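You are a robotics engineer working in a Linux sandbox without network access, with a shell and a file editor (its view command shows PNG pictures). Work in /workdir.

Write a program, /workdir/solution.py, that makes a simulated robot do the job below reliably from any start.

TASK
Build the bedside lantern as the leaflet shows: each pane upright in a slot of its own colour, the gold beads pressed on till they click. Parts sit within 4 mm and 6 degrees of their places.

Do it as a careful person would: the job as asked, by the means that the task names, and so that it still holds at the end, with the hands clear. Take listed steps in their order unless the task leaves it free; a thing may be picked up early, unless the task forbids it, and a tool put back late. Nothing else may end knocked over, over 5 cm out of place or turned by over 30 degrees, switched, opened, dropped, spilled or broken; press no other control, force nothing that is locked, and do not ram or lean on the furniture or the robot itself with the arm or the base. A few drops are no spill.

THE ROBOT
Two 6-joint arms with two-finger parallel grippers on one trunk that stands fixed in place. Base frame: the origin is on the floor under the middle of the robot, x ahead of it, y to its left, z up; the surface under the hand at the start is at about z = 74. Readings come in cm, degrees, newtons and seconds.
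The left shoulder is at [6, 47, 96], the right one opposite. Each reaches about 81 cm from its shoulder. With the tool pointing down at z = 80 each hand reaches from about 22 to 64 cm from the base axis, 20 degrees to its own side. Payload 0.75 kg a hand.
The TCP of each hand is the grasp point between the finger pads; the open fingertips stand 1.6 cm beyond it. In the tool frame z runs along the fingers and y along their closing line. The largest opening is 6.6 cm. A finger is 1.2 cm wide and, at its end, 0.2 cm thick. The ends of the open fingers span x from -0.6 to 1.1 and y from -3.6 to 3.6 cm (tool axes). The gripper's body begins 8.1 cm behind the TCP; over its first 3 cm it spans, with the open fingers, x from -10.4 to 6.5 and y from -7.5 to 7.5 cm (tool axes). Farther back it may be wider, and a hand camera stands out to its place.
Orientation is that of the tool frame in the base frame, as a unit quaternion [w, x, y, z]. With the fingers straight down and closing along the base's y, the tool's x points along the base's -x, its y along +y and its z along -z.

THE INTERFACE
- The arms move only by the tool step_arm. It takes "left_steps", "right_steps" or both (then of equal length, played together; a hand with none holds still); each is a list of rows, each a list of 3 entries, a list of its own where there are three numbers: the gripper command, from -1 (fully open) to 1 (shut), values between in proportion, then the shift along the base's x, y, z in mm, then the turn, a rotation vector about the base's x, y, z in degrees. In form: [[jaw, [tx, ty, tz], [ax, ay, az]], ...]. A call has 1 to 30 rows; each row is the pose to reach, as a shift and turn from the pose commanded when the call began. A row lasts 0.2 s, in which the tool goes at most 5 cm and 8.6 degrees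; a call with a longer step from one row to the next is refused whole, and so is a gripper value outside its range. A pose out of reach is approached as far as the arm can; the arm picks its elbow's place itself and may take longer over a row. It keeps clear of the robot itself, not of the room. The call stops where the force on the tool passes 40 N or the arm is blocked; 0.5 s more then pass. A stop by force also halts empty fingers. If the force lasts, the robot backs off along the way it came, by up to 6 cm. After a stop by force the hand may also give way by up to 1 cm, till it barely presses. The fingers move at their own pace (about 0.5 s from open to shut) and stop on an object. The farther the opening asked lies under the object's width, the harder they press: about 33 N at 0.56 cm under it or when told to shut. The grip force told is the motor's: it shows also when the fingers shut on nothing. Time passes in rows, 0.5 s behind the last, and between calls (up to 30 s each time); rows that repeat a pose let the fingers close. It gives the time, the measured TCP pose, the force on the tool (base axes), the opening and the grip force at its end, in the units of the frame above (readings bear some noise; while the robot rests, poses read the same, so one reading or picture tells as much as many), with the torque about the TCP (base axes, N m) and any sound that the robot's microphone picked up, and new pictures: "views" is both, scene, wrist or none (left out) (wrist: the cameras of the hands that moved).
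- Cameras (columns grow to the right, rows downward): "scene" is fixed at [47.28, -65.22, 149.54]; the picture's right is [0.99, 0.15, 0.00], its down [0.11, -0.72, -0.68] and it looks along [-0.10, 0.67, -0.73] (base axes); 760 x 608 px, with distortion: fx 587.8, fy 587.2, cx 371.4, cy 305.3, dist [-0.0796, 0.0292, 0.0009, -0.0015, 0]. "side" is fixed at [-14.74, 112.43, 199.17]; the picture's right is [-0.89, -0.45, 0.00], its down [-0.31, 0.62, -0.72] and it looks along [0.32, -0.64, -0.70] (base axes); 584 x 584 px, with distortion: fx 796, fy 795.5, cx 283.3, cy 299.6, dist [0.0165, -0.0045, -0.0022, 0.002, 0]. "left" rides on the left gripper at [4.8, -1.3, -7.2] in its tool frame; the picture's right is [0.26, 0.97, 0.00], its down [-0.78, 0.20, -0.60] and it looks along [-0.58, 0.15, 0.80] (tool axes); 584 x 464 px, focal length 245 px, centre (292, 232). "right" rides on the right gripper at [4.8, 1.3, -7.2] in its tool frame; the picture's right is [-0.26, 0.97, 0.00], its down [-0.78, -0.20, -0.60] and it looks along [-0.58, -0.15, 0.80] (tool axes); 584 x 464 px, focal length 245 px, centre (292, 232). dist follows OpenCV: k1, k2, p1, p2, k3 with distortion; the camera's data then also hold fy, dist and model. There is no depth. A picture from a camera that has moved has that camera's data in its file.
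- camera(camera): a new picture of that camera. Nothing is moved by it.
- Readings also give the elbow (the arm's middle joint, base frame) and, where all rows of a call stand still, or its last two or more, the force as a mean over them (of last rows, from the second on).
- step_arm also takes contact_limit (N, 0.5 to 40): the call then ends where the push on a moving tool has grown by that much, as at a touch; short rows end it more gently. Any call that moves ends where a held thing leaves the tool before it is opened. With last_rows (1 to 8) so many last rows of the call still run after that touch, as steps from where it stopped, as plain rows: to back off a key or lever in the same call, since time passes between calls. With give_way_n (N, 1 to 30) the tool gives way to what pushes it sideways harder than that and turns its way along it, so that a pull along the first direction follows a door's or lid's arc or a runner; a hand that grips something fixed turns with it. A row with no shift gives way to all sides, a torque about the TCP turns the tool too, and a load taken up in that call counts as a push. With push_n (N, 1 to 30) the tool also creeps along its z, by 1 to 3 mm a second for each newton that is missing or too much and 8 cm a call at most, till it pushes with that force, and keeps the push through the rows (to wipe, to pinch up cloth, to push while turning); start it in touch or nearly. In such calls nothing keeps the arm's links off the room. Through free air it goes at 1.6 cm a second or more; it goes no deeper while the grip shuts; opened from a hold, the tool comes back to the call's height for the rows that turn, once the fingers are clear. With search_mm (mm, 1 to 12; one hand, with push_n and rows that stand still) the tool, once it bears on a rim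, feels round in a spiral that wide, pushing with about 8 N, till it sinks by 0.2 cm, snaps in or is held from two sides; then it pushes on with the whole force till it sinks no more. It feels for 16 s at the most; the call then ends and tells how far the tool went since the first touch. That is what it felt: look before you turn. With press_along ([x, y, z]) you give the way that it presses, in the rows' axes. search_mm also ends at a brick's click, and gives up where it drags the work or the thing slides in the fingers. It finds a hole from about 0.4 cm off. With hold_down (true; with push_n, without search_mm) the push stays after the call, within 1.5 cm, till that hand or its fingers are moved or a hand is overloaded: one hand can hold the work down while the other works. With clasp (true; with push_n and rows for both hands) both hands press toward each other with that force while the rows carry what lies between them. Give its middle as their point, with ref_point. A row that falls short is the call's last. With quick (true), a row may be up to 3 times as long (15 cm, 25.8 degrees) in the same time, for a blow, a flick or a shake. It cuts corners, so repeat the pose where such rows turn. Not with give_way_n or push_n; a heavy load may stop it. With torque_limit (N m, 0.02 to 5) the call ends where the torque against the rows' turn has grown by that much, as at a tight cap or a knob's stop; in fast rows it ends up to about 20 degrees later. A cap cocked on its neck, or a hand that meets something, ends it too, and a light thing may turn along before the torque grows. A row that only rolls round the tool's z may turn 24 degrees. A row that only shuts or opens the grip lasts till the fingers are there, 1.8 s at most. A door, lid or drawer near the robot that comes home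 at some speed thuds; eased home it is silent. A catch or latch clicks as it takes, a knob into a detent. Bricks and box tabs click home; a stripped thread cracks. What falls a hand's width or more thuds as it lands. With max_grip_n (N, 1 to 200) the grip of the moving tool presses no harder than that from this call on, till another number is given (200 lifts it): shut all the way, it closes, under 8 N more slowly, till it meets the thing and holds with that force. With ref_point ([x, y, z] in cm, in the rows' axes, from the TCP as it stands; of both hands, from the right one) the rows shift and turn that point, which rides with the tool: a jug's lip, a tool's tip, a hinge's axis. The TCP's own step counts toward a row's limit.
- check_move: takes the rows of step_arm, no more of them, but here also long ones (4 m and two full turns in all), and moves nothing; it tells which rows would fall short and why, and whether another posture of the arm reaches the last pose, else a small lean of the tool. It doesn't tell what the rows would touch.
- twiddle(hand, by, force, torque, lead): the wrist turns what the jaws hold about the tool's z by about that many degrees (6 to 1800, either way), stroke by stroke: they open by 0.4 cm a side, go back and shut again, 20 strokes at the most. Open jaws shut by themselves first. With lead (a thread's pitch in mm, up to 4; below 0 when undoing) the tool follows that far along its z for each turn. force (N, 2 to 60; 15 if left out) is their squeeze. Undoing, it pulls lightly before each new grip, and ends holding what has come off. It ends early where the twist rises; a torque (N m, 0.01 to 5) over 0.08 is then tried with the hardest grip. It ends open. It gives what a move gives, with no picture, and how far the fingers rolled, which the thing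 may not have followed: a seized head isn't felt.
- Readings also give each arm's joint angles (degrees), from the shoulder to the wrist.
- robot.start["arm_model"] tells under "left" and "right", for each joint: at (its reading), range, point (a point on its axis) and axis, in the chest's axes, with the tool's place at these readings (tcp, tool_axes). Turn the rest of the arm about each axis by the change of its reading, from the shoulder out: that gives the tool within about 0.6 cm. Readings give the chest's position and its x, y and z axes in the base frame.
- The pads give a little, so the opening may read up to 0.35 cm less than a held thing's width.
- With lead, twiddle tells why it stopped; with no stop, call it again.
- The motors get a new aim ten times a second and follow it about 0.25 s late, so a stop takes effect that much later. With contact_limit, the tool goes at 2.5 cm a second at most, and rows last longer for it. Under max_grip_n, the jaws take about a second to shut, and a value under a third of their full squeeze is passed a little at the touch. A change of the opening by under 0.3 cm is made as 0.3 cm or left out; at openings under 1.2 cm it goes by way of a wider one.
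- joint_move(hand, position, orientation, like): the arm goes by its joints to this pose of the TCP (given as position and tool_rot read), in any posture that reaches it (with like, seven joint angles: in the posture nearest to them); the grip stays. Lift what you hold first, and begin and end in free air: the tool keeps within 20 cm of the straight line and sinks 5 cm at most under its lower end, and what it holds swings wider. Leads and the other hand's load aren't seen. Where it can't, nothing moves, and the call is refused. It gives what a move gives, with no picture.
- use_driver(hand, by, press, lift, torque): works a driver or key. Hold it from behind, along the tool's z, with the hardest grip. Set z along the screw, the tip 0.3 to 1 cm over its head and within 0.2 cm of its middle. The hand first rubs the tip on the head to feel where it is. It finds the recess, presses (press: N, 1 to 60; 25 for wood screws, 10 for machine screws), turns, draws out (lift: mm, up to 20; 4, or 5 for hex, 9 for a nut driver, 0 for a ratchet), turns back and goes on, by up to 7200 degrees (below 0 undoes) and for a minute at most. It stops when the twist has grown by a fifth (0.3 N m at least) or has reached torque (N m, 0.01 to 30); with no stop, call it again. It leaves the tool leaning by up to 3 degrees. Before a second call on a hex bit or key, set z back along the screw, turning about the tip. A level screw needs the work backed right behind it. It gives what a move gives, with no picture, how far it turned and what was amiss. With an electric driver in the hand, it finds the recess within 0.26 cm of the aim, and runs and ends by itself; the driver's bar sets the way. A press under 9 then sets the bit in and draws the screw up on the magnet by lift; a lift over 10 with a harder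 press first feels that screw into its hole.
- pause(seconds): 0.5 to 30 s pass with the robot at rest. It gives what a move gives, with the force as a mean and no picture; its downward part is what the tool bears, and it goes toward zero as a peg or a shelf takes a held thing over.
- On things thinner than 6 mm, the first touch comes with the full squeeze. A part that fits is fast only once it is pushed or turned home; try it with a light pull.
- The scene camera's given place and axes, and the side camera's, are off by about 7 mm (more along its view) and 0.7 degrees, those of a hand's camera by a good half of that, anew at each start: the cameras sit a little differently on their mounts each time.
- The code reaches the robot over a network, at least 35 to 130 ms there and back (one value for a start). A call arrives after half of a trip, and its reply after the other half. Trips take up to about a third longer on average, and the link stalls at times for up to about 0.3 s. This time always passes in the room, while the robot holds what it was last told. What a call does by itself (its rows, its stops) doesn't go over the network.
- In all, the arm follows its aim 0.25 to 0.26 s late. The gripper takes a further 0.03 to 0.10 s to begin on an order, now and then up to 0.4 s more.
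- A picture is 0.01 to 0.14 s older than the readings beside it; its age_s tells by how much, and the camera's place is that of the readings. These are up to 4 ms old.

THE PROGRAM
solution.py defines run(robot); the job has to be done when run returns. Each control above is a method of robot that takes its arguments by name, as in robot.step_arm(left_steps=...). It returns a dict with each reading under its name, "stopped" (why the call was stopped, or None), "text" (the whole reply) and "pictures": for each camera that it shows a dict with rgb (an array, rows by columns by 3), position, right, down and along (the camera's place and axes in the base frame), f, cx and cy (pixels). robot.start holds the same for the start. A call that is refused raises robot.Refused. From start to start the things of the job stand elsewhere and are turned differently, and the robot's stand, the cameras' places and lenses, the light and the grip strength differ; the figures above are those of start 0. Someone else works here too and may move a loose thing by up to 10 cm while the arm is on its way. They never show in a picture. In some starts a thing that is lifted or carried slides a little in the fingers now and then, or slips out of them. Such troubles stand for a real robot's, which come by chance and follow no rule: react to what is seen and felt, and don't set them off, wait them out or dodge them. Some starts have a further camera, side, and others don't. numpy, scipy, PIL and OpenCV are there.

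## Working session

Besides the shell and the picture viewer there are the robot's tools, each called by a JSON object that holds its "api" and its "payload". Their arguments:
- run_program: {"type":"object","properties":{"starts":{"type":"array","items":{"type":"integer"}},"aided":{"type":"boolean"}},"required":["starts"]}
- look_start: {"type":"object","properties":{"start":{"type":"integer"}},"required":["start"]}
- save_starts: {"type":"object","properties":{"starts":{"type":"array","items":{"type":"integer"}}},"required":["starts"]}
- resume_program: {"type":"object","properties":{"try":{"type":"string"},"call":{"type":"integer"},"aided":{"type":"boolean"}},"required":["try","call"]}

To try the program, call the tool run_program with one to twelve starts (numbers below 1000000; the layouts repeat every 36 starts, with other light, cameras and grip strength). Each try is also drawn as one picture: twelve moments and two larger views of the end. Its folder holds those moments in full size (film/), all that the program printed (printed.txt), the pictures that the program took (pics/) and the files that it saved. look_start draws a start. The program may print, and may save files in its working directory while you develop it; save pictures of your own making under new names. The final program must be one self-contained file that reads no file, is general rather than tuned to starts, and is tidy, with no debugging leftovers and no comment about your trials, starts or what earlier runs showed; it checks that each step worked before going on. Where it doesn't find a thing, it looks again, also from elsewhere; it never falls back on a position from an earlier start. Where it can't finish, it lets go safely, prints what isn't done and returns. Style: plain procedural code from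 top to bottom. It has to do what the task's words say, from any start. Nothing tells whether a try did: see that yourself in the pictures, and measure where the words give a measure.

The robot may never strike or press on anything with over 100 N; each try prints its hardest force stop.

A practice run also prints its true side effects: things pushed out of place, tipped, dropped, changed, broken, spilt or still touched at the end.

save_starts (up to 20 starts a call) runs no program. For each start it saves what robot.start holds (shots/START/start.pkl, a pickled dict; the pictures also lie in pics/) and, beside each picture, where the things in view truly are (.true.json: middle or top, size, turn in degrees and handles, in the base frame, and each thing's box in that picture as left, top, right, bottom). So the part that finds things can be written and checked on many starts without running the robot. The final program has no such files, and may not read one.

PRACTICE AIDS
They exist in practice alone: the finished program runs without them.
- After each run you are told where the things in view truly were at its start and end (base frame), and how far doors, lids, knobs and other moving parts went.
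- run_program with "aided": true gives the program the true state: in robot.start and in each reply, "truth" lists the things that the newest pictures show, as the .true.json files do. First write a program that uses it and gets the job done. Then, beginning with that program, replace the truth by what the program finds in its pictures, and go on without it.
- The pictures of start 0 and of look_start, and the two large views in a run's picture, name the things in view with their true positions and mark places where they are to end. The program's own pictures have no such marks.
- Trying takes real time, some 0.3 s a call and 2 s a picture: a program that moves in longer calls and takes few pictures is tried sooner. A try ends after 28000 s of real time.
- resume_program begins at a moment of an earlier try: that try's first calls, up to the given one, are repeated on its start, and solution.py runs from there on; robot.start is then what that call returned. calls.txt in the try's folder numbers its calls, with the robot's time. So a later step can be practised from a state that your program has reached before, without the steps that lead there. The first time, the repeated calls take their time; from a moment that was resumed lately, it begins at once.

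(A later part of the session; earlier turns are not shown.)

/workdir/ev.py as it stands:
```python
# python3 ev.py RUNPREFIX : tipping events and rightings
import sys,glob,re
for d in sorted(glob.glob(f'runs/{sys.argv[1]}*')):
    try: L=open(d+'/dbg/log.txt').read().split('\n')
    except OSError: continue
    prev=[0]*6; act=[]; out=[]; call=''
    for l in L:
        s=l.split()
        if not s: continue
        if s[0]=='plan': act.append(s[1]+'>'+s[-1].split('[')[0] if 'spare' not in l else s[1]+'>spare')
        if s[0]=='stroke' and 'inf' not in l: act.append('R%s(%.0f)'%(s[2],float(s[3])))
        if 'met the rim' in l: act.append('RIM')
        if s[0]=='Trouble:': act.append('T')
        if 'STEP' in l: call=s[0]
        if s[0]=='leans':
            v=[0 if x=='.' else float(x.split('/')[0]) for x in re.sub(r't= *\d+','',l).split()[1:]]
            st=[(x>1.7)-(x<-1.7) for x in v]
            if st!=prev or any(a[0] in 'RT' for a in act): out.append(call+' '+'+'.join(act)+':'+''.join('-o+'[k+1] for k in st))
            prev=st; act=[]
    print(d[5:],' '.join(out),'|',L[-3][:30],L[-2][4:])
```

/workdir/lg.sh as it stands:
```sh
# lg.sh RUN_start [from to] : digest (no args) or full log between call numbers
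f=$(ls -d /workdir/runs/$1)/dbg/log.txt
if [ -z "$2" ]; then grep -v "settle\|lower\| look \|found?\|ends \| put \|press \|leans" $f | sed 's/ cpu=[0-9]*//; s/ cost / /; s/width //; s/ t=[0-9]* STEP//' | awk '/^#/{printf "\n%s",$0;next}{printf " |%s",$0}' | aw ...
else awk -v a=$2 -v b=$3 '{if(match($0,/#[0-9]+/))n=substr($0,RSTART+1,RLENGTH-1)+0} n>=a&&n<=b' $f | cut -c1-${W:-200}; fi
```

```bash
cd /workdir; python3 ev.py 051 | cut -c1-900; N=14 sh lg.sh 051_start64; N=10 sh lg.sh 051_start98
```

```text
051_start64 #580 bead>spare+T:oooooo #588 bead>spare+T:oooooo #598 bead>spare+T:oooooo #612 bead>spare+T:oooooo #621 bead>spare+T:oooooo #631 bead>spare+T:oooooo #638 bead>spare+T:oooooo #645 bead>spare+T:oooooo #655 bead>spare+T:oooooo #668 bead>spare+T:oooooo #675 bead>spare+T:oooooo #683 bead>spare+T:oooooo #693 bead>spare+T:oooooo #705 bead>spare+T:oooooo #712 bead>spare+T:oooooo #721 bead>spare+T:oooooo #733 bead>spare+T:oooooo #741 bead>spare+T:oooooo #751 bead>spare+T:oooooo #758 bead>spare+T:oooooo | Not done: bead, bead, bead, be t=1264 cpu=114 calls=770
051_start65 #125 candle>ring+pane>slot5:ooooo- #143 R4(0):oooooo #288 pane>slot3:ooo-oo #307 R1(1):oooooo #340 pane>slot1:ooo-oo #366 R1(1):oooooo #411 post>socket5:ooo-oo #434 R1(1):oooooo #480 post>socket0+RIM:ooo-oo #498 R1(1):oooooo #534 post>socket4:ooo-oo #554 R1(1):oooooo #668 post>socket1+RIM:oooooo #969 bead>spare:o+oooo | Not done: orange pane. t=1634 cpu=66 calls=1023
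051_start66 #121 candle>ring+pane>slot5:ooooo- #140 R4(0):oooooo #185 pane>slot0:-ooooo #204 R1(0):+ooooo #222 R1(0):oooooo #265 pane>slot4:+ooooo #281 R1(0):oooooo #393 pane>slot1:o+oooo #411 R0(1):oooooo #481 post>socket5+RIM+RIM+RIM:oooooo #667 post>socket1:o+-o-+ #688 R0(1):oo-+-+ #711 R2(1):o+oo-+ #735 R0(1):oo-o-+ #759 R2(1):oooo-+ #780 R4(1):oooo-o #799 R2(1):oooo-o #818 R4(1):oooo-o #836 R5(0):oooooo #860 R4(1):oooooo #916 post>socket2+RIM:oooooo #1214 bead>spare:ooo+oo #1254 bead>pin2:oooooo | The lantern is built. t=2062 cpu=83 calls=1259
051_start67 #120 candle>ring+pane>slot5:ooooo+ #138 R4(1):oooooo #493 post>socket3+T:++--oo #646 R0(0):+o--oo #813 R1(1):+o-ooo #964 R0(0):+o-ooo #1129 R1(1):+o-ooo #1294 R2(1):+ooooo #1427 R3(1):oooooo #1562 R2(1):oooooo #1716 post>stand0+T:oooooo #2003 R2(1):oooooo |   #2500 look left  n4 mean 0.7 by dev stop
051_start68  | The lantern is built. t=1394 cpu=60 calls=960
051_start69 #160 pane>slot5:+ooooo #176 R3(1):oooooo #210 pane>slot4:+ooooo #226 R3(1):oooooo #376 post>socket5+RIM:oooooo | The lantern is built. t=1334 cpu=55 calls=889
051_start70 #144 bead>spare+candle>ring+pane>slot0:+ooooo #161 R1(0):oooooo #207 pane>slot3:+ooooo #223 R1(0):oooooo #340 pane>slot4:oooo-o #362 R0(1):oooooo #790 bead>pin1:-ooooo #865 bead>pin4:-o+ooo #960 bead>spare:-ooooo #1005 bead>pin2:oooooo | Not done: green pane. t=1588 cpu=61 calls=1010
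051_start72 #133 candle>ring+pane>slot0+RIM+RIM:oooooo #267 pane>slot2+RIM+RIM:oooooo #600 post>socket4+RIM+RIM+RIM:oooooo #947 bead>pin4+T:oooooo | The lantern is built. t=1458 cpu=64 calls=1001
051_start73 #384 post>socket2+RIM:ooo-oo #404 R1(0):oooooo #445 post>socket1:ooo-oo #466 R1(0):oooooo | The lantern is built. t=1328 cpu=55 calls=893
051_start74 #166 pane>slot3:ooo-oo #184 R4(1):oooooo #700 bead>pin4+T:oooooo #858 bead>pin2:ooo+oo #992 bead>pin3:oooooo | The lantern is built. t=1449 cpu=64 calls=997
051_start79 #313 pane>slot3:ooo+oo #331 R3(0):oooooo #755 bead>pin2+T:oooooo #768 T:oooooo | The lantern is built. t=1395 cpu=59 calls=962
051_start98 #336 pane>slot0+RIM:oooooo #473 pane>slot1+RIM+RIM:oooooo #716 post>socket2+RIM:oooooo #854 bead>spare:o+oooo #890 bead>pin2:oooooo #1022 bead>spare:o+oooo #1058 bead>pin0:oooooo | Not done: bead. t=1516 cpu=76 calls=1088
#85 blue pane slot0 | plan pane 4 2.83 left 5.63 tilt 45 -> slot5
#120 blue pane slot0 | plan pane 1 18.52 left 5.63 tilt -45 -> slot0
#155 orange pane slot1 | plan pane 5 0.27 left 0.52 tilt 30 -> slot4
  (x3)
#293 post socket0 | plan post 1 0.94 left 0.67 tilt 52 -> socket5
  (x2)
#409 post socket1 | plan post 5 1.47 right 0.67 tilt -60 -> socket2
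#447 post socket1 | inspect pane 2 left | plan post 4 0.36 right 0.67 tilt 45 -> socket3
#492 post socket1 | inspect pane 5 left | plan post 3 1.62 left 0.67 tilt 60 -> socket1
#532 roof top | inspect pane 0 left | inspect pane 0 right | plan roof 1.68 right 2.17 tilt 68 -> top
#575 bead pin0 | plan bead 3 7.93 right 1.75 tilt 30 -> spare[-18. -27.   0.] |Trouble: the bead is not where it was.
#580 bead pin0 | inspect bead 3 left | inspect bead 3 right | plan bead 3 8.04 right 1.75 tilt 30 -> spare[-18. -27.   0.] |Trouble: the bead is not where it was.
  (x18)
#758 bead pin0 | inspect bead 3 left | inspect bead 3 right | plan bead 3 7.94 right 1.75 tilt 30 -> spare[-18. -27.   0.] |Trouble: the bead is not where it was. |Not done: bead, bead, bead, bead, bead, bead. |END t=1264 calls=770
#786 bead pin0 | plan bead 5 3.97 right 1.75 tilt -75 -> pin3 |   #823 step_arm: heard: snap
#828 bead pin0 | plan bead 4 26.05 right 2.37 tilt -117 -> spare[ -8. -35.   1.]
#854 bead pin0 | plan bead 4 0.76 right 1.75 tilt 60 -> pin2 |   #885 step_arm: heard: snap
#890 bead pin0 | plan bead 2 26.17 right 2.37 tilt -180 -> spare[ -7. -37.   1.]
#916 bead pin0 | plan bead 2 0.57 right 1.75 tilt 52 -> pin1 |   #947 step_arm: heard: snap
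#952 bead pin0 | plan bead 1 1.51 left 1.75 tilt 75 -> pin5 |   #990 step_arm: heard: snap
#995 bead pin0 | plan bead 3 6.70 left 2.37 tilt -180 -> spare[-19.  32.   1.]
#1022 bead pin0 | plan bead 3 0.39 left 1.75 tilt 52 -> pin0 |   #1053 step_arm: heard: snap
#1058 bead pin4 | plan bead 0 26.35 left 2.37 tilt -180 -> spare[-18.  16.   1.]
#1084 bead pin4 |Not done: bead. |END t=1516 calls=1088
```

```bash
cd /workdir && N=200 W=330 sh lg.sh 051_start67 | grep -n "" | sed -n 14,34p
```

```text
14:#646 post socket0 | stroke pane 1 0.5352059478656721 left [-0.81 -0.11 -0.57] -5.1449051050719525 | lean pane 1 -4.499720535148134 [0.09 0.09 2.99] | lean pane 1 -4.52188087537859 [-0.06  0.08  0.58] | lean pane 1 -3.590333734951843 [ 0.2  -0.05  0.14] | lean pane 1 -0.9152991718010908 [ 0.09 -0.01  0.18] | lean pane 1 -0.060882
15:#813 post socket0 |  #814 TIPPED pane 0 scene camera [54. 58. 81.] [0.09 0.1  0.6 ] |The post is not where it was. | stroke pane 0 0.4621186312860135 left [-0.86 -0.11 -0.5 ] 4.9423461282940435 | lean pane 0 5.201504138671396 [-0.03  0.14  2.93] | lean pane 0 5.2229014728811425 [0.02 0.09 0.59] | lean pane 0 4.7913833820655585 [
16:#964 post socket0 | stroke pane 1 0.5348030256191256 left [-0.81 -0.11 -0.57] -5.037452318030454 | lean pane 1 -4.448492586479548 [0.06 0.03 2.81] | lean pane 1 -4.3595807376005595 [-0.04 -0.04  0.43] | lean pane 1 -3.7757413668888766 [ 0.18 -0.07  0.15] | lean pane 1 -0.37886710371274523 [0.08 0.05 0.19] | lean pane 1 0.4806440
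17:#1129 post socket0 | stroke pane 2 0.9404861460514711 left [-0.74  0.2  -0.64] -5.3275071269530105 | lean pane 2 -5.164093545321852 [-0.    0.07  2.98] | lean pane 2 -4.888654024622135 [-0.04 -0.01  0.55] | lean pane 2 -4.86879286295294 [ 0.06 -0.14  0.15] | lean pane 2 -0.44392868844502476 [-0.04 -0.08  0.21] | lean pane 2 0.22
18:#1294 post socket0 | stroke pane 3 0.747700976123057 left [ 0.74 -0.2  -0.64] 4.975826983159423 | lean pane 3 4.516342473519057 [-0.06 -0.08  3.  ] | lean pane 3 4.450307359517117 [0.04 0.   0.6 ] | lean pane 3 4.296526174952338 [ 0.13 -0.08  0.14] | lean pane 3 -0.09513974187758342 [0.09 0.1  0.18] | lean pane 3 -0.696515355995
19:#1427 post socket0 | stroke pane 2 0.9402695202285566 left [-0.74  0.2  -0.64] -5.304955204849623 | lean pane 2 -5.041821036410672 [-0.04  0.04  2.84] | lean pane 2 -4.850356122890847 [ 0.03 -0.06  0.57] |The post is not where it was. | lean pane 2 -4.956235090022695 [ 0.19 -0.1   0.15] | lean pane 2 -0.7139149477105046 [0.14 0.
20:#1562 post socket0 |The post is not where it was. | plan post 5 3.12 right 0.67 tilt 15 -> stand0 |Trouble: the post is not where it was.
21:#1716 post socket0 | plan post 5 3.72 right 0.67 tilt 30 -> stand0
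22:#1868 post socket0 | stroke pane 2 0.9406510030733751 left [-0.74  0.2  -0.64] -5.460303706898224 | lean pane 2 -5.034186448922375 [-0.02 -0.06  2.92] | lean pane 2 -4.936681907152862 [0.01 0.01 0.48] | lean pane 2 -4.668927414357443 [ 0.11 -0.06  0.17] | lean pane 2 0.042336213908247745 [ 0.04 -0.03  0.21] | lean pane 2 0.30202
23:#2003 post socket0 | plan post 5 0.01 left 0.67 tilt 30 -> socket0 |The post is not where it was.
24:#2152 post socket3 | plan roof 0.44 right 2.17 tilt 45 -> top
25:#2322 bead pin0 | plan bead 5 0.60 left 1.75 tilt 52 -> pin5 |   #2473 step_arm: heard: snap
26:#2478 bead pin0 |END by dev stop
```

```bash
cd /workdir && cp -r src old/src_v6 && wc -l src/*.py && ls && cat build.sh && cat lg.sh
```

```text
    75 src/a_base.py
    69 src/b_solid.py
   107 src/c_edges.py
    91 src/d_kit.py
    49 src/e_arm.py
   187 src/f_model.py
   345 src/g_look.py
   307 src/h_plan.py
   285 src/i_move.py
   287 src/j_skills.py
   254 src/k_job.py
  2056 total
G.json
after.txt
bd1.py
bd2.py
bd3.py
before.txt
body.py
body1.py
body2.py
body3.py
body4.py
build.sh
cal.pkl
cams.pkl
dall.sh
dbg
dev.py
dry.py
e1.py
e2.py
e3.py
e4.py
ed.py
ev.py
ex_aim.py
ex_rel.py
exp.py
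geo.py
head.py
head2.py
hooks.py
kin.py
lean.py
lg.sh
lib.py
lim.py
ls1.py
m1.py
m2.py
m3.py
m4.py
m5.py
m6.py
m7.py
mo.py
mont.py
mv.py
old
pics
pr.py
q1.py
q2.py
resume.py
rg.py
runs
shots
solution.py
spy.py
src
start0
t1.py
t2.py
t3.py
t4.py
t5.py
tmp.py
truth_all.py
v
vl.py
vz.py
why.py
why2.py
wl.py
x.py
#!/bin/sh
# dev build: ./build.sh [extra files]; final build: ./build.sh final
cd /workdir
if [ "$1" = final ]; then cat src/*.py | grep -v '^ *DEBUG(' > solution.py; else cat src/*.py hooks.py "$@" > solution.py; fi
# lg.sh RUN_start [from to] : digest (no args) or full log between call numbers
f=$(ls -d /workdir/runs/$1)/dbg/log.txt
if [ -z "$2" ]; then grep -v "settle\|lower\| look \|found?\|ends \| put \|press \|leans" $f | sed 's/ cpu=[0-9]*//; s/ cost / /; s/width //; s/ t=[0-9]* STEP//' | awk '/^#/{printf "\n%s",$0;next}{printf " |%s",$0}' | awk '{k=$0; gsub(/[#0-9.]/,"",k)} k==p{c++;next} {if(c)print "  (x" c ")"; c=0; p=k; print} END{if(c)print "  (x" c ")"}' | cut -c1-${W:-260} | tail -${N:-45}
else awk -v a=$2 -v b=$3 '{if(match($0,/#[0-9]+/))n=substr($0,RSTART+1,RLENGTH-1)+0} n>=a&&n<=b' $f | cut -c1-${W:-200}; fi
```

```bash
cd /workdir && cat src/k_job.py && cat src/i_move.py
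```

```text
# ---------------------------------------------------------------- the job

STEPS = [[("candle", RING)], [(colour + " pane", slot) for colour, slot in zip(SIDE_COLOURS, SLOTS)],
         [("post", socket) for socket in SOCKETS], [("roof", TOP)], [("bead", pin) for pin in PINS]]


def is_done(world, kind, place):
    frame = world["frames"].get(occupant(world, place), {})
    return frame.get("kind") == kind and frame["fast"]


def open_tasks(world):
    """What is left of the first incomplete step."""
    return next(filter(None, ([task for task in step if not is_done(world, *task)] for step in STEPS)), [])


def loose_parts(world, kind):
    finished = [occupant(world, place) for step in STEPS for part, place in step if is_done(world, part, place)]
    return [name for name in things(world, kind) if name not in finished]


def start_costs(world, maps, name):
    """The costs of the grips on a part where it is, with what has been learnt from failed tries."""
    frame = world["frames"][name]
    return grip_costs(world, maps, frame["kind"], placed(world, name)) + frame["shunned"]


def ordered(world, tasks):
    """The tasks in an order in which no part blocks the way to a later one, found by taking the finished step apart."""
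    parts = {kind: loose_parts(world, kind) for kind, _ in tasks}
    starts = {kind: np.min([start_costs(world, height_maps(world, [name]), name) for name in names], axis=0)
              for kind, names in parts.items() if names}
    earlier, later = [task for task in tasks if task[0] in starts], []

    def cost(k):
        kind, place = earlier[k]
        built = [(KINDS[part]["shape"], seat_pose(world, other)) for part, other in earlier if other is not place]
        maps = height_maps(world, sum(parts.values(), []), built)
        spares = [other for _, other in later if kind != "bead"]
        return next_leg(world, maps, kind, starts[kind], seat_costs(world, maps, kind, place), spares)[0]

    while earlier:
        later.insert(0, earlier.pop(min(range(len(earlier)), key=cost)))
    return later


def best_leg(world, kind, place):
    """The first leg of the cheapest way for any loose part of the kind: (cost, hand, grip, spare place, part)."""
    legs = [(np.inf, None, None, None, None)]
    for detours in (False, True):
        for name in loose_parts(world, kind) if legs[0][0] > 4 else []:
            if occupant(world, place) not in (None, name):
                continue
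            maps = height_maps(world, [name])
            start, finish = start_costs(world, maps, name), seat_costs(world, maps, kind, place)
            legs.append((*next_leg(world, maps, kind, start, finish, spare_places(world, maps, kind) * detours), name))
        legs.sort(key=lambda leg: leg[0])
    return legs[0]


def rescue_leg(world):
    """A leg that takes away a bead which the finished lantern would shield from the hands, if there is one."""
    lantern = [(LANTERN, placed(world, "plinth"))]
    taller = [name for name in things(world) if name != "board" and not name.startswith("bead")]
    for name in loose_parts(world, "bead") if occupant(world, TOP) is None else []:
        later = grip_costs(world, height_maps(world, taller + [name], lantern), "bead", placed(world, name))
        if later.min() > 2.5:
            maps, bare = height_maps(world, [name], lantern), height_maps(world, taller)
            start = start_costs(world, height_maps(world, [name]), name)
            finish = np.min([seat_costs(world, bare, "bead", pin) for pin in PINS], axis=0)
            leg = next_leg(world, maps, "bead", start, finish, spare_places(world, maps, "bead"), direct=False)
            DEBUG("rescue", name, later.min(), start.min(), leg[0])
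            if start.min() < later.min() - 1 and np.isfinite(leg[0]):
                return *leg, name
    return None


def is_flawed(world, name):
    """Whether a part in the lantern is a bead that has not clicked or a pane that leans too far to stay up."""
    frame = world["frames"][name]
    if frame["kind"] == "bead":
        return frame["parent"] == "plinth" and not frame["clicked"]
    return name in slotted_panes(world) and abs(lean_of(world, name)) > 1.7


def mend_a_part(world):
    """Mends a flawed part if there is one within reach; returns whether there was."""
    for name in [name for name in things(world) if is_flawed(world, name)]:
        frame = world["frames"][name]
        frame["mendings"] += 1
        if frame["kind"] != "bead":
            if frame["mendings"] <= 25 and occupant(world, TOP) is None and right_pane(world, name):
                return True
        elif frame["mendings"] <= 3:
            costs = start_costs(world, height_maps(world, [name]), name)
            cost, hand, grip, _ = next_leg(world, None, "bead", costs, costs, [])
            if cost < 12:
                DEBUG("plan", name, cost, hand, grip, frame["seat"])
                press_again(world, hand, name, grip)
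                return True
    return False


def worst_pin(world, plinth):
    """The cost of the pin that will be hardest to reach if the plinth stands like this."""
    maps = height_maps(world, things(world), [(KINDS["roof"]["shape"], plinth @ TOP["pose"])])
    return max(grip_costs(world, maps, "bead", plinth @ pin["pose"]).min() for pin in PINS)


def draw_plinth_nearer(world):
    """Slides the still bare plinth by up to 3.5 cm if otherwise a pin would be out of reach; returns whether it did."""
    plinth = placed(world, "plinth")
    if len(riders(world, "plinth")) > 1 or np.linalg.norm(world["judged"] - plinth[:3, 3]) < 2:
        return False
    options, maps = [(worst_pin(world, plinth), np.zeros(3))], height_maps(world, riders(world, "plinth"))
    rim = apply(plinth, skin(lathe([(9.75, 0.3), (9.75, 0.4)], 6), 0.5))
    for by in apply(turn("z", np.arange(120, 241, 20)), [(2, 0, 0), (3.5, 0, 0)]).reshape(-1, 3) if options[0][0] > 3 else []:
        swept = rim + np.linspace(0.3, 1.1, 5)[:, None, None] * by
        is_beyond = np.max(apply(inverse(plinth), swept) @ SIDES[:, :3, 0].T, axis=-1) > 9
        if intrusion(maps, FINGERTIP, swept[is_beyond]).max() < 0:
            options.append((worst_pin(world, shift(by) @ plinth) + 1, by))
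    by = min(options, key=lambda option: option[0])[1]
    world["judged"] = plinth[:3, 3] + by
    if not by.any():
        return False
    off_line = [angle_between(plinth[:3, :3] @ (grip["point"] * (1, 1, 0)), by) for grip in GRIPS["plinth"]]
    costs = start_costs(world, height_maps(world), "plinth") + np.square(off_line) / 35 ** 2
    cost, hand, grip, _ = next_leg(world, maps, "plinth", costs, costs, [])
    DEBUG("drag", [option[0] for option in options], by, cost)
    if np.isfinite(cost):
        drag_plinth(world, hand, grip, by)
    return True


def unload(world, hand):
    """Puts the held part where it is bound for or, if its grip does not allow that, in a spare place."""
    arm, maps = world[hand], height_maps(world)
    kind = world["frames"][arm["holds"]]["kind"]

    def cost(place):
        return load_stances(world, maps, hand, place)[0].min() + place["toll"]

    for place, final in [arm["goal"]] + [(place, False) for place in sorted(spare_places(world, maps, kind), key=cost)]:
        failures = sum(np.allclose(place["pose"], T) for T in arm["tried"])
        if failures < 3 and occupant(world, place) is None and np.isfinite(cost(place)):
            arm["tried"].append(place["pose"])
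            return put(world, hand, place, final)
    raise RuntimeError(f"there is nowhere to put the {kind}")


def shun(world, hand, name, grip):
    """Makes a grip dearer for the next plan, and like grips a little, in case it fails."""
    frame = world["frames"][name]
    same = np.array([other is grip for other in GRIPS[frame["kind"]]])
    frame["shunned"] = frame["shunned"] + np.outer(np.array(HANDS) == hand, 0.5 + same)


def advance(world):
    """Moves one part by one leg of its way; returns whether there was a way."""
    for name in things(world, "pane"):
        add_doubt(world, name, spread(0, (0, 1.0, 0)) * (world["frames"][name]["seat"] is not None))
    look(world, "scene")
    search(world)
    for hand in HANDS:
        if world[hand]["holds"]:
            unload(world, hand)
            return True
    inspect_beads(world)
    inspect_panes(world)
    search(world)
    if draw_plinth_nearer(world) or mend_a_part(world):
        return True
    leg, tasks = rescue_leg(world), open_tasks(world)
    if {id(place) for _, place in tasks} != {id(place) for kind, place in world["order"] if not is_done(world, kind, place)}:
        world["order"] = ordered(world, tasks)
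    for kind, place in world["order"] if leg is None else []:
        if not is_done(world, kind, place):
            leg = best_leg(world, kind, place)
            if np.isfinite(leg[0]):
                break
    if leg is None or not np.isfinite(leg[0]):
        return False
    cost, hand, grip, spare, name = leg
    world[hand]["goal"] = (spare, False) if spare else (place, True)
    DEBUG("plan", name, cost, hand, grip, world[hand]["goal"][0])
    shun(world, hand, name, grip)
    take(world, hand, name, grip)
    unload(world, hand)
    return True


def back_off(world):
    """After trouble: notes what has left the fingers and takes the hands straight up until they are clear."""
    for hand in HANDS:
        if world[hand]["holds"] and world[hand]["gap"] < max(world[hand]["grip"]["width"] - 0.6, 0.15):
            lose(world, world[hand]["holds"])
        if world[hand]["holds"] is None and world[hand]["jaw"] == 1 and world[hand]["gap"] > 0.15:
            set_fingers(world, hand, min(world[hand]["gap"] + 1.6, WIDEST))
        depth = intrusion(height_maps(world), TRAVEL, loaded_points(world, hand, world[hand]["joints"])).max()
        if depth > 0.3:
            glide(world, hand, shift(min(depth + 0.5, 6) * UP) @ placed(world, hand))


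def abandon(world, hand):
    """Gets rid of a load at the end: in a spare place if it can, else on whatever is under it."""
    name = world[hand]["holds"]
    world[hand]["tried"] = [world[hand]["goal"][0]["pose"]] * 3
    attempt(world, unload, hand)
    if world[hand]["holds"]:
        depth = intrusion(height_maps(world), BARE, loaded_points(world, hand, world[hand]["joints"])).max()
        attempt(world, glide, hand, shift(min(depth + 0.2, 0) * UP) @ placed(world, hand))
        set_fingers(world, hand, world[hand]["grip"]["opening"])
        lose(world, name)
        back_off(world)


def attempt(world, action, *arguments):
    """Runs an action and returns its result; after trouble, reports it and returns None."""
    try:
        return action(world, *arguments)
    except (RuntimeError, ValueError, world["robot"].Refused) as trouble:
        print(f"Trouble: {trouble}.")
        return None


def build(world):
    """Goes on leg by leg, and after trouble afresh from what is seen, until nothing more can be done."""
    troubles = 0
    for _ in range(160):
        DEBUG("step", *(open_tasks(world) or [("check", None)])[0])
        moved = attempt(world, advance)
        if moved is None:
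            troubles += 1
            attempt(world, back_off)
        if moved is False or troubles > 20:
            break
    for hand in HANDS:
        if world[hand]["holds"]:
            attempt(world, abandon, hand)
        attempt(world, park, hand)


def run(robot):
    world = new_world(robot)
    DEBUG("world", world)
    if attempt(world, find_board):
        attempt(world, survey)
        build(world)
    left_over = [kind for step in STEPS for kind, place in step
                 if not is_done(world, kind, place) or is_flawed(world, occupant(world, place))]
    print("Not done: " + ", ".join(left_over) + "." if left_over else "The lantern is built.")
    DEBUG("end")


# ---------------------------------------------------------------- moving and looking

STIFFNESS = np.array([300.0, 490, 360, 230, 230, 230])  # N cm for each degree between a joint and its command


def lead_for(joints, way):
    """How far the command must be ahead of soft joints that move this way (1, -1, or 0 at rest): friction and sag."""
    reach, lean = np.sin(np.radians([joints[1], joints[1] + joints[2] + joints[4]]))
    return way * np.array([0.11, 0.66 + 0.39 * reach, 0.4, 0.2, 0.16, 0.17]) - (0, 0.66 + reach, 0.48, 0, 0.3 * lean, 0)


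def play(world, hand, commands):
    """Runs commanded joint angles as rows; a stop raises RuntimeError."""
    arm = world[hand]
    commands = np.vstack([through(pair, 1.3) for pair in zip([solve_joints(arm["command"]), *commands], commands)])
    for first in range(0, len(commands), 30):
        poses = chain(commands[first:first + 30])[6]
        turns = Rotation.from_matrix(poses[:, :3, :3] @ arm["command"][:3, :3].T).as_rotvec(degrees=True)
        shifts = 10 * (poses[:, :3, 3] - arm["command"][:3, 3])
        rows = [[arm["jaw"], s.tolist(), t.tolist()] for s, t in zip(shifts, turns)]
        reply = world["robot"].step_arm(**{hand + "_steps": rows})
        take_readings(world, reply)
        arm["command"] = poses[-1]
        if arm["holds"] and any(sound in reply["text"] for sound in ("snap", "click")):
            world["frames"][arm["holds"]]["clicked"] = True
        DEBUG("play", hand, commands[first:first + 30], reply)
        if "commanded pose is now" in reply["text"]:
            arm["command"] = arm["read"]
        if reply["stopped"] or arm["command"] is arm["read"]:
            raise RuntimeError(reply["stopped"] or "a pose was out of reach")
        if np.abs(solve_joints(arm["command"]) - arm["joints"])[:3].max() > 8:
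            raise RuntimeError("the arm does not follow")


def follow(world, hand, steps):
    """Moves through joint angles, leading each joint by its sag and friction."""
    before, commands = world[hand]["joints"], []
    lead = np.clip(solve_joints(world[hand]["command"]) - before, -3, 3)
    for joints in steps:
        push = np.clip((joints - before) / 0.1, -1, 1)
        lead = lead + np.abs(push) * (lead_for(joints, np.sign(push)) - lead)
        commands.append(joints + lead)
        before = joints
    play(world, hand, commands + commands[-1:])


def set_command(world, hand, joints):
    """A short move to an absolute pose, after which the program and the robot agree on what is commanded."""
    T = chain(joints + lead_for(joints, 0))[6]
    x, y, z, w = Rotation.from_matrix(T[:3, :3]).as_quat().tolist()
    take_readings(world, world["robot"].joint_move(hand=hand, position=(T[:3, 3] + SHOULDER[hand]).tolist(), orientation=[w, x, y, z]))
    world[hand]["command"] = T


def set_fingers(world, hand, gap):
    world[hand]["jaw"] = float(1 - 2 * gap / WIDEST)
    play(world, hand, [solve_joints(world[hand]["command"])] * 2)


def glide(world, hand, T, pace=1.5):
    """Takes the tool in a straight line to a pose."""
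    start = placed(world, hand)
    way = untwist(inverse(start) @ T)
    count = int(max(np.linalg.norm(way[:3]) / pace, np.linalg.norm(way[3:]) / 4)) + 2
    steps = joints_for(world, hand, start @ twist(np.arange(1, count + 1)[:, None] / count * way))
    jump = np.abs(np.diff(steps, axis=0, prepend=[world[hand]["joints"]])).max()
    if not within_limits(steps[-1], JOINT_LEEWAY) or jump > 40 or np.linalg.norm(way[3:]) > 25:
        raise RuntimeError("the straight way is out of reach")
    follow(world, hand, steps)


def levers(world, hand, point):
    """How far a point in the hand's frame moves for a degree of each joint."""
    slopes = motion(world, hand)[:, world["frames"][hand + " joints"]["slot"]]
    return slopes[:3] + np.radians(np.cross(slopes[3:].T, apply(placed(world, hand), point)).T)


def bearing(world, hand, point):
    """How far the command must be ahead of the joints for a point in the hand's frame to bear down with a newton."""
    return -np.degrees(levers(world, hand, point)[2]) / STIFFNESS


def creep(world, hand, by, rows, force=0):
    """Shifts the fingertips in even rows: bearing down with this force all the way or, with none, easing off by degrees."""
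    joints, goal = world[hand]["joints"], joints_for(world, hand, shift(by) @ placed(world, hand))
    lead = lead_for(goal, np.clip((goal - joints) / 0.1, -1, 1)) + force * bearing(world, hand, TIP)
    play(world, hand, np.linspace(joints + lead if force else solve_joints(world[hand]["command"]), goal + lead, rows))


def nudge(world, hand, point, by):
    """Shifts a point in the hand's frame by a small step, using only the three stiff joints."""
    arm, change = world[hand], np.r_[np.linalg.solve(levers(world, hand, point)[:, :3], by), 0, 0, 0]
    lead, wanted = solve_joints(arm["command"]) - arm["joints"], lead_for(arm["joints"], 0.8 * np.sign(change))
    lead = np.where(change > 0.03, np.maximum(lead, wanted), np.where(change < -0.03, np.minimum(lead, wanted), lead))
    play(world, hand, [arm["joints"] + lead + share * change for share in (0.5, 1, 1)])


def settle(world, hand, T, point, slack, tries=3):
    """Nudges until a point in the hand's frame is where the pose T would have it; returns the sideways miss."""
    for remaining in range(tries, -1, -1):
        miss = apply(T, point) - apply(placed(world, hand), point)
        DEBUG("settle", hand, miss)
        if remaining == 0 or np.linalg.norm(miss[:2]) < slack and abs(miss[2]) < 0.22:
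            return np.linalg.norm(miss[:2])
        nudge(world, hand, point, miss)


def travel(world, hand, goal):
    """Takes the hand to joint angles in free air, parking the other hand if it is in the way."""
    maps = height_maps(world)
    for arm, margin in ((hand, TRAVEL), (OTHER[hand], TRAVEL), (hand, TRAVEL), (hand, BODY), (OTHER[hand], BODY),
                        (hand, BODY), (hand, FINGER_BACK)):
        aim = goal if arm == hand else PARKED[arm]
        steps = None if arm != hand and is_parked(world, arm) else route(world, maps, arm, aim, margin)
        if steps is not None:
            follow(world, arm, steps)
            if aim is PARKED[arm] or np.linalg.norm(world[arm]["read"][:3, 3] - chain(aim)[6][:3, 3]) > 0.7:
                set_command(world, arm, aim)
            if arm == hand:
                return
    raise RuntimeError("there is no free path")


def park(world, hand):
    if not is_parked(world, hand):
        travel(world, hand, PARKED[hand])


def take_picture(world, camera):
    """A picture that goes with the latest readings: if the hand has crept on since, both are taken anew."""
    for _ in range(3):
        view = prepare(world["robot"].camera(camera=camera)["pictures"][camera])
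        view["camera"] = camera + " camera"
        if camera not in HANDS:
            break
        due = shift(SHOULDER[camera]) @ world[camera]["read"] @ world["frames"][view["camera"]]["pose"]
        if np.linalg.norm((view["stated"] - due)[:3, 3]) < 0.12:
            break
        take_readings(world, world["robot"].pause(seconds=0.5))
    return view


def look(world, camera, unsure=()):
    """Takes a picture and corrects the model by it; a thing that keeps missing its place counts as lost."""
    view = take_picture(world, camera)
    DEBUG("look", view, unsure)
    fits = study(world, view, unsure)
    settled = [name for name in fits if world["frames"][name]["parent"] in (None, "board") and name != "plinth"]
    if amiss(joint_fit(fits, settled), 100) and find_base(world, view, "board"):
        fits = study(world, view, unsure)
    if poor(fits.get("plinth")) and fits["plinth"][1] >= 60 and find_base(world, view, "plinth"):
        fits = study(world, view, unsure)
    for name, fit in fits.items():
        frame = world["frames"][name]
        is_shaded = frame["kind"] not in ("roof", "bead") and world["frames"]["roof"]["parent"] != "board"
        if frame["parent"] == "plinth" and (is_shaded or poor(fits.get("plinth"))):
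            continue
        frame["sightings"] += good(fit)
        frame["misses"] = 0 if good(fit) else frame["misses"] + amiss(fit, 60 if "plinth" in (name, frame["parent"]) else 25)
        if name != "plinth" and frame["parent"] in ("board", "plinth") and frame["misses"] > min(frame["sightings"], 2):
            print(f"The {frame['kind']} is not where it was.")
            frame["known"] = False
    discover(world, view)
    DEBUG("looked", view, fits)
    return fits


def go_and_see(world, hand, target, wish, points=None, bodies=None, avoid=None):
    """Takes the hand to a viewpoint near the wish from which the points are seen; returns whether there is one."""
    maps, other = height_maps(world), OTHER[hand]
    joints, cost = viewpoints(world, maps, hand, target, wish)
    avoid = loaded_points(world, other, world[other]["joints"]) if avoid is None else avoid
    k = np.flatnonzero(clearance(loaded_points(world, hand, joints, WIDEST), avoid) > 4)[:40]
    if points is not None:
        cost[k] += [5 * hidden_share(world, hand, q, points, bodies) for q in joints[k]]
    for best in k[np.argsort(cost[k])][:6]:
        steps = route(world, maps, hand, joints[best])
        if steps is not None:
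            follow(world, hand, steps)
            if world[hand]["jaw"] > -1 and world[hand]["holds"] is None:
                set_fingers(world, hand, WIDEST)
            return True
    return False


# board x, y (for the left hand; mirrored for the right), then azimuth, elevation, distance and roll of the line of sight
SURVEY = [(-6, 27, -15, 60, 37, 0), (-14, 34, 30, 70, 30, 60), (-2, 22, -60, 35, 30, 0), (-14, 12, -90, 70, 24, -60),
          (2, 26, -30, 70, 30, 150), (-4, 0, -30, 55, 30, 0), (-12, 4, -50, 72, 30, -150), (0, 0, -50, 30, 24, 0)]


def survey_view(world, hand, x, y, azimuth, elevation, distance, roll):
    side = 1 if hand == "left" else -1
    if go_and_see(world, hand, apply(placed(world, "board"), (x, side * y, 2)), (side * azimuth, elevation, distance, side * roll)):
        look(world, hand)


def look_from_afar(world):
    for camera in ("scene", "side"):
        if camera + " camera" in world["frames"]:
            look(world, camera)


def find_board(world):
    """Finds the board from afar or, failing that, with the camera of a hand held high; returns whether it did."""
    high = {hand: raised(world, hand, world[hand]["joints"], 104) for hand in HANDS}
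    for hand in HANDS:
        set_command(world, hand, high[hand])
    for hand in HANDS:
        follow(world, hand, through([world[hand]["joints"], PARKED[hand]]))
    for camera in ("scene", "side", *HANDS):
        if camera in HANDS:
            follow(world, camera, through([world[camera]["joints"], high[camera]]))
        if camera + " camera" in world["frames"] and lay_out(world, take_picture(world, camera)) > 0.25:
            look(world, camera)
            return True
    return False


def survey(world):
    """Finds the loose parts, and learns the arms' and cameras' errors by seeing the kit from many postures."""
    look_from_afar(world)
    for hand in HANDS:
        for wish in SURVEY:
            survey_view(world, hand, *wish)
        park(world, hand)


def look_along(world, name, axis, elevation, distance):
    """Inspects a thing along an axis from either end, with the two hands by turns; returns its fit."""
    frame, middle = world["frames"][name], centre(world, name)
    hand = sorted(HANDS, key=lambda hand: np.linalg.norm(SHOULDER[hand] - middle))[frame["inspections"] % 2]
    frame["inspections"] += 1
    points = apply(placed(world, name), np.outer([0.8, 1.4, 1.9], middle_of(world, name)))
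    wish = (heading(axis) + np.array([0, 180]), elevation, distance, 0)
    DEBUG("inspect", name, hand)
    if go_and_see(world, hand, points[1], wish, points, other_bodies(world, name)):
        return look(world, hand).get(name)
    return None


def inspect_beads(world):
    """Looks along each loose bead whose ends have not yet been told apart."""
    for name in things(world, "bead") * 2:
        frame, axis = world["frames"][name], placed(world, name)[:3, 2]
        if frame["known"] and frame["parent"] == "board" and frame["evidence"] < SURE and frame["inspections"] < 3:
            look_along(world, name, axis, 32 if abs(axis[2]) < 0.5 else 72, 19)


def inspect_panes(world):
    """Looks along each pane in a slot that has not been seen clearly since the last touch on the lantern."""
    for name in slotted_panes(world) * 3 if occupant(world, TOP) is None else []:
        frame = world["frames"][name]
        if frame["known"] and not frame["checked"] and frame["inspections"] < 3:
            fit = look_along(world, name, placed(world, name)[:3, 1], 62 - 10 * frame["inspections"], 24)
            if amiss(fit, 30) and not frame["checked"]:
                print(f"The {frame['kind']} is no longer in its slot.")
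                frame["known"] = False


def lost(world):
    return missing(world) + (["plinth"] if world["frames"]["plinth"]["misses"] else [])


def search(world):
    """Looks for lost things: from afar with the arms out of the way, then closely where they were, then everywhere."""
    if not lost(world):
        return
    for hand in HANDS:
        park(world, hand)
    look_from_afar(world)
    for name in lost(world):
        last = centre(world, name) * (1, 1, 0) + (TABLE_HEIGHT + 2) * UP
        for hand in sorted(HANDS, key=lambda hand: np.linalg.norm(SHOULDER[hand] - last)):
            for swing, elevation in ((0, 72), (50, 45), (-50, 45)):
                wish = (heading(last - SHOULDER[hand]) + swing, elevation, 30, 0)
                if name in lost(world) and go_and_see(world, hand, last, wish):
                    look(world, hand)
            park(world, hand)
    for hand in HANDS:
        for wish in SURVEY:
            if lost(world):
                survey_view(world, hand, *wish)
        park(world, hand)
```

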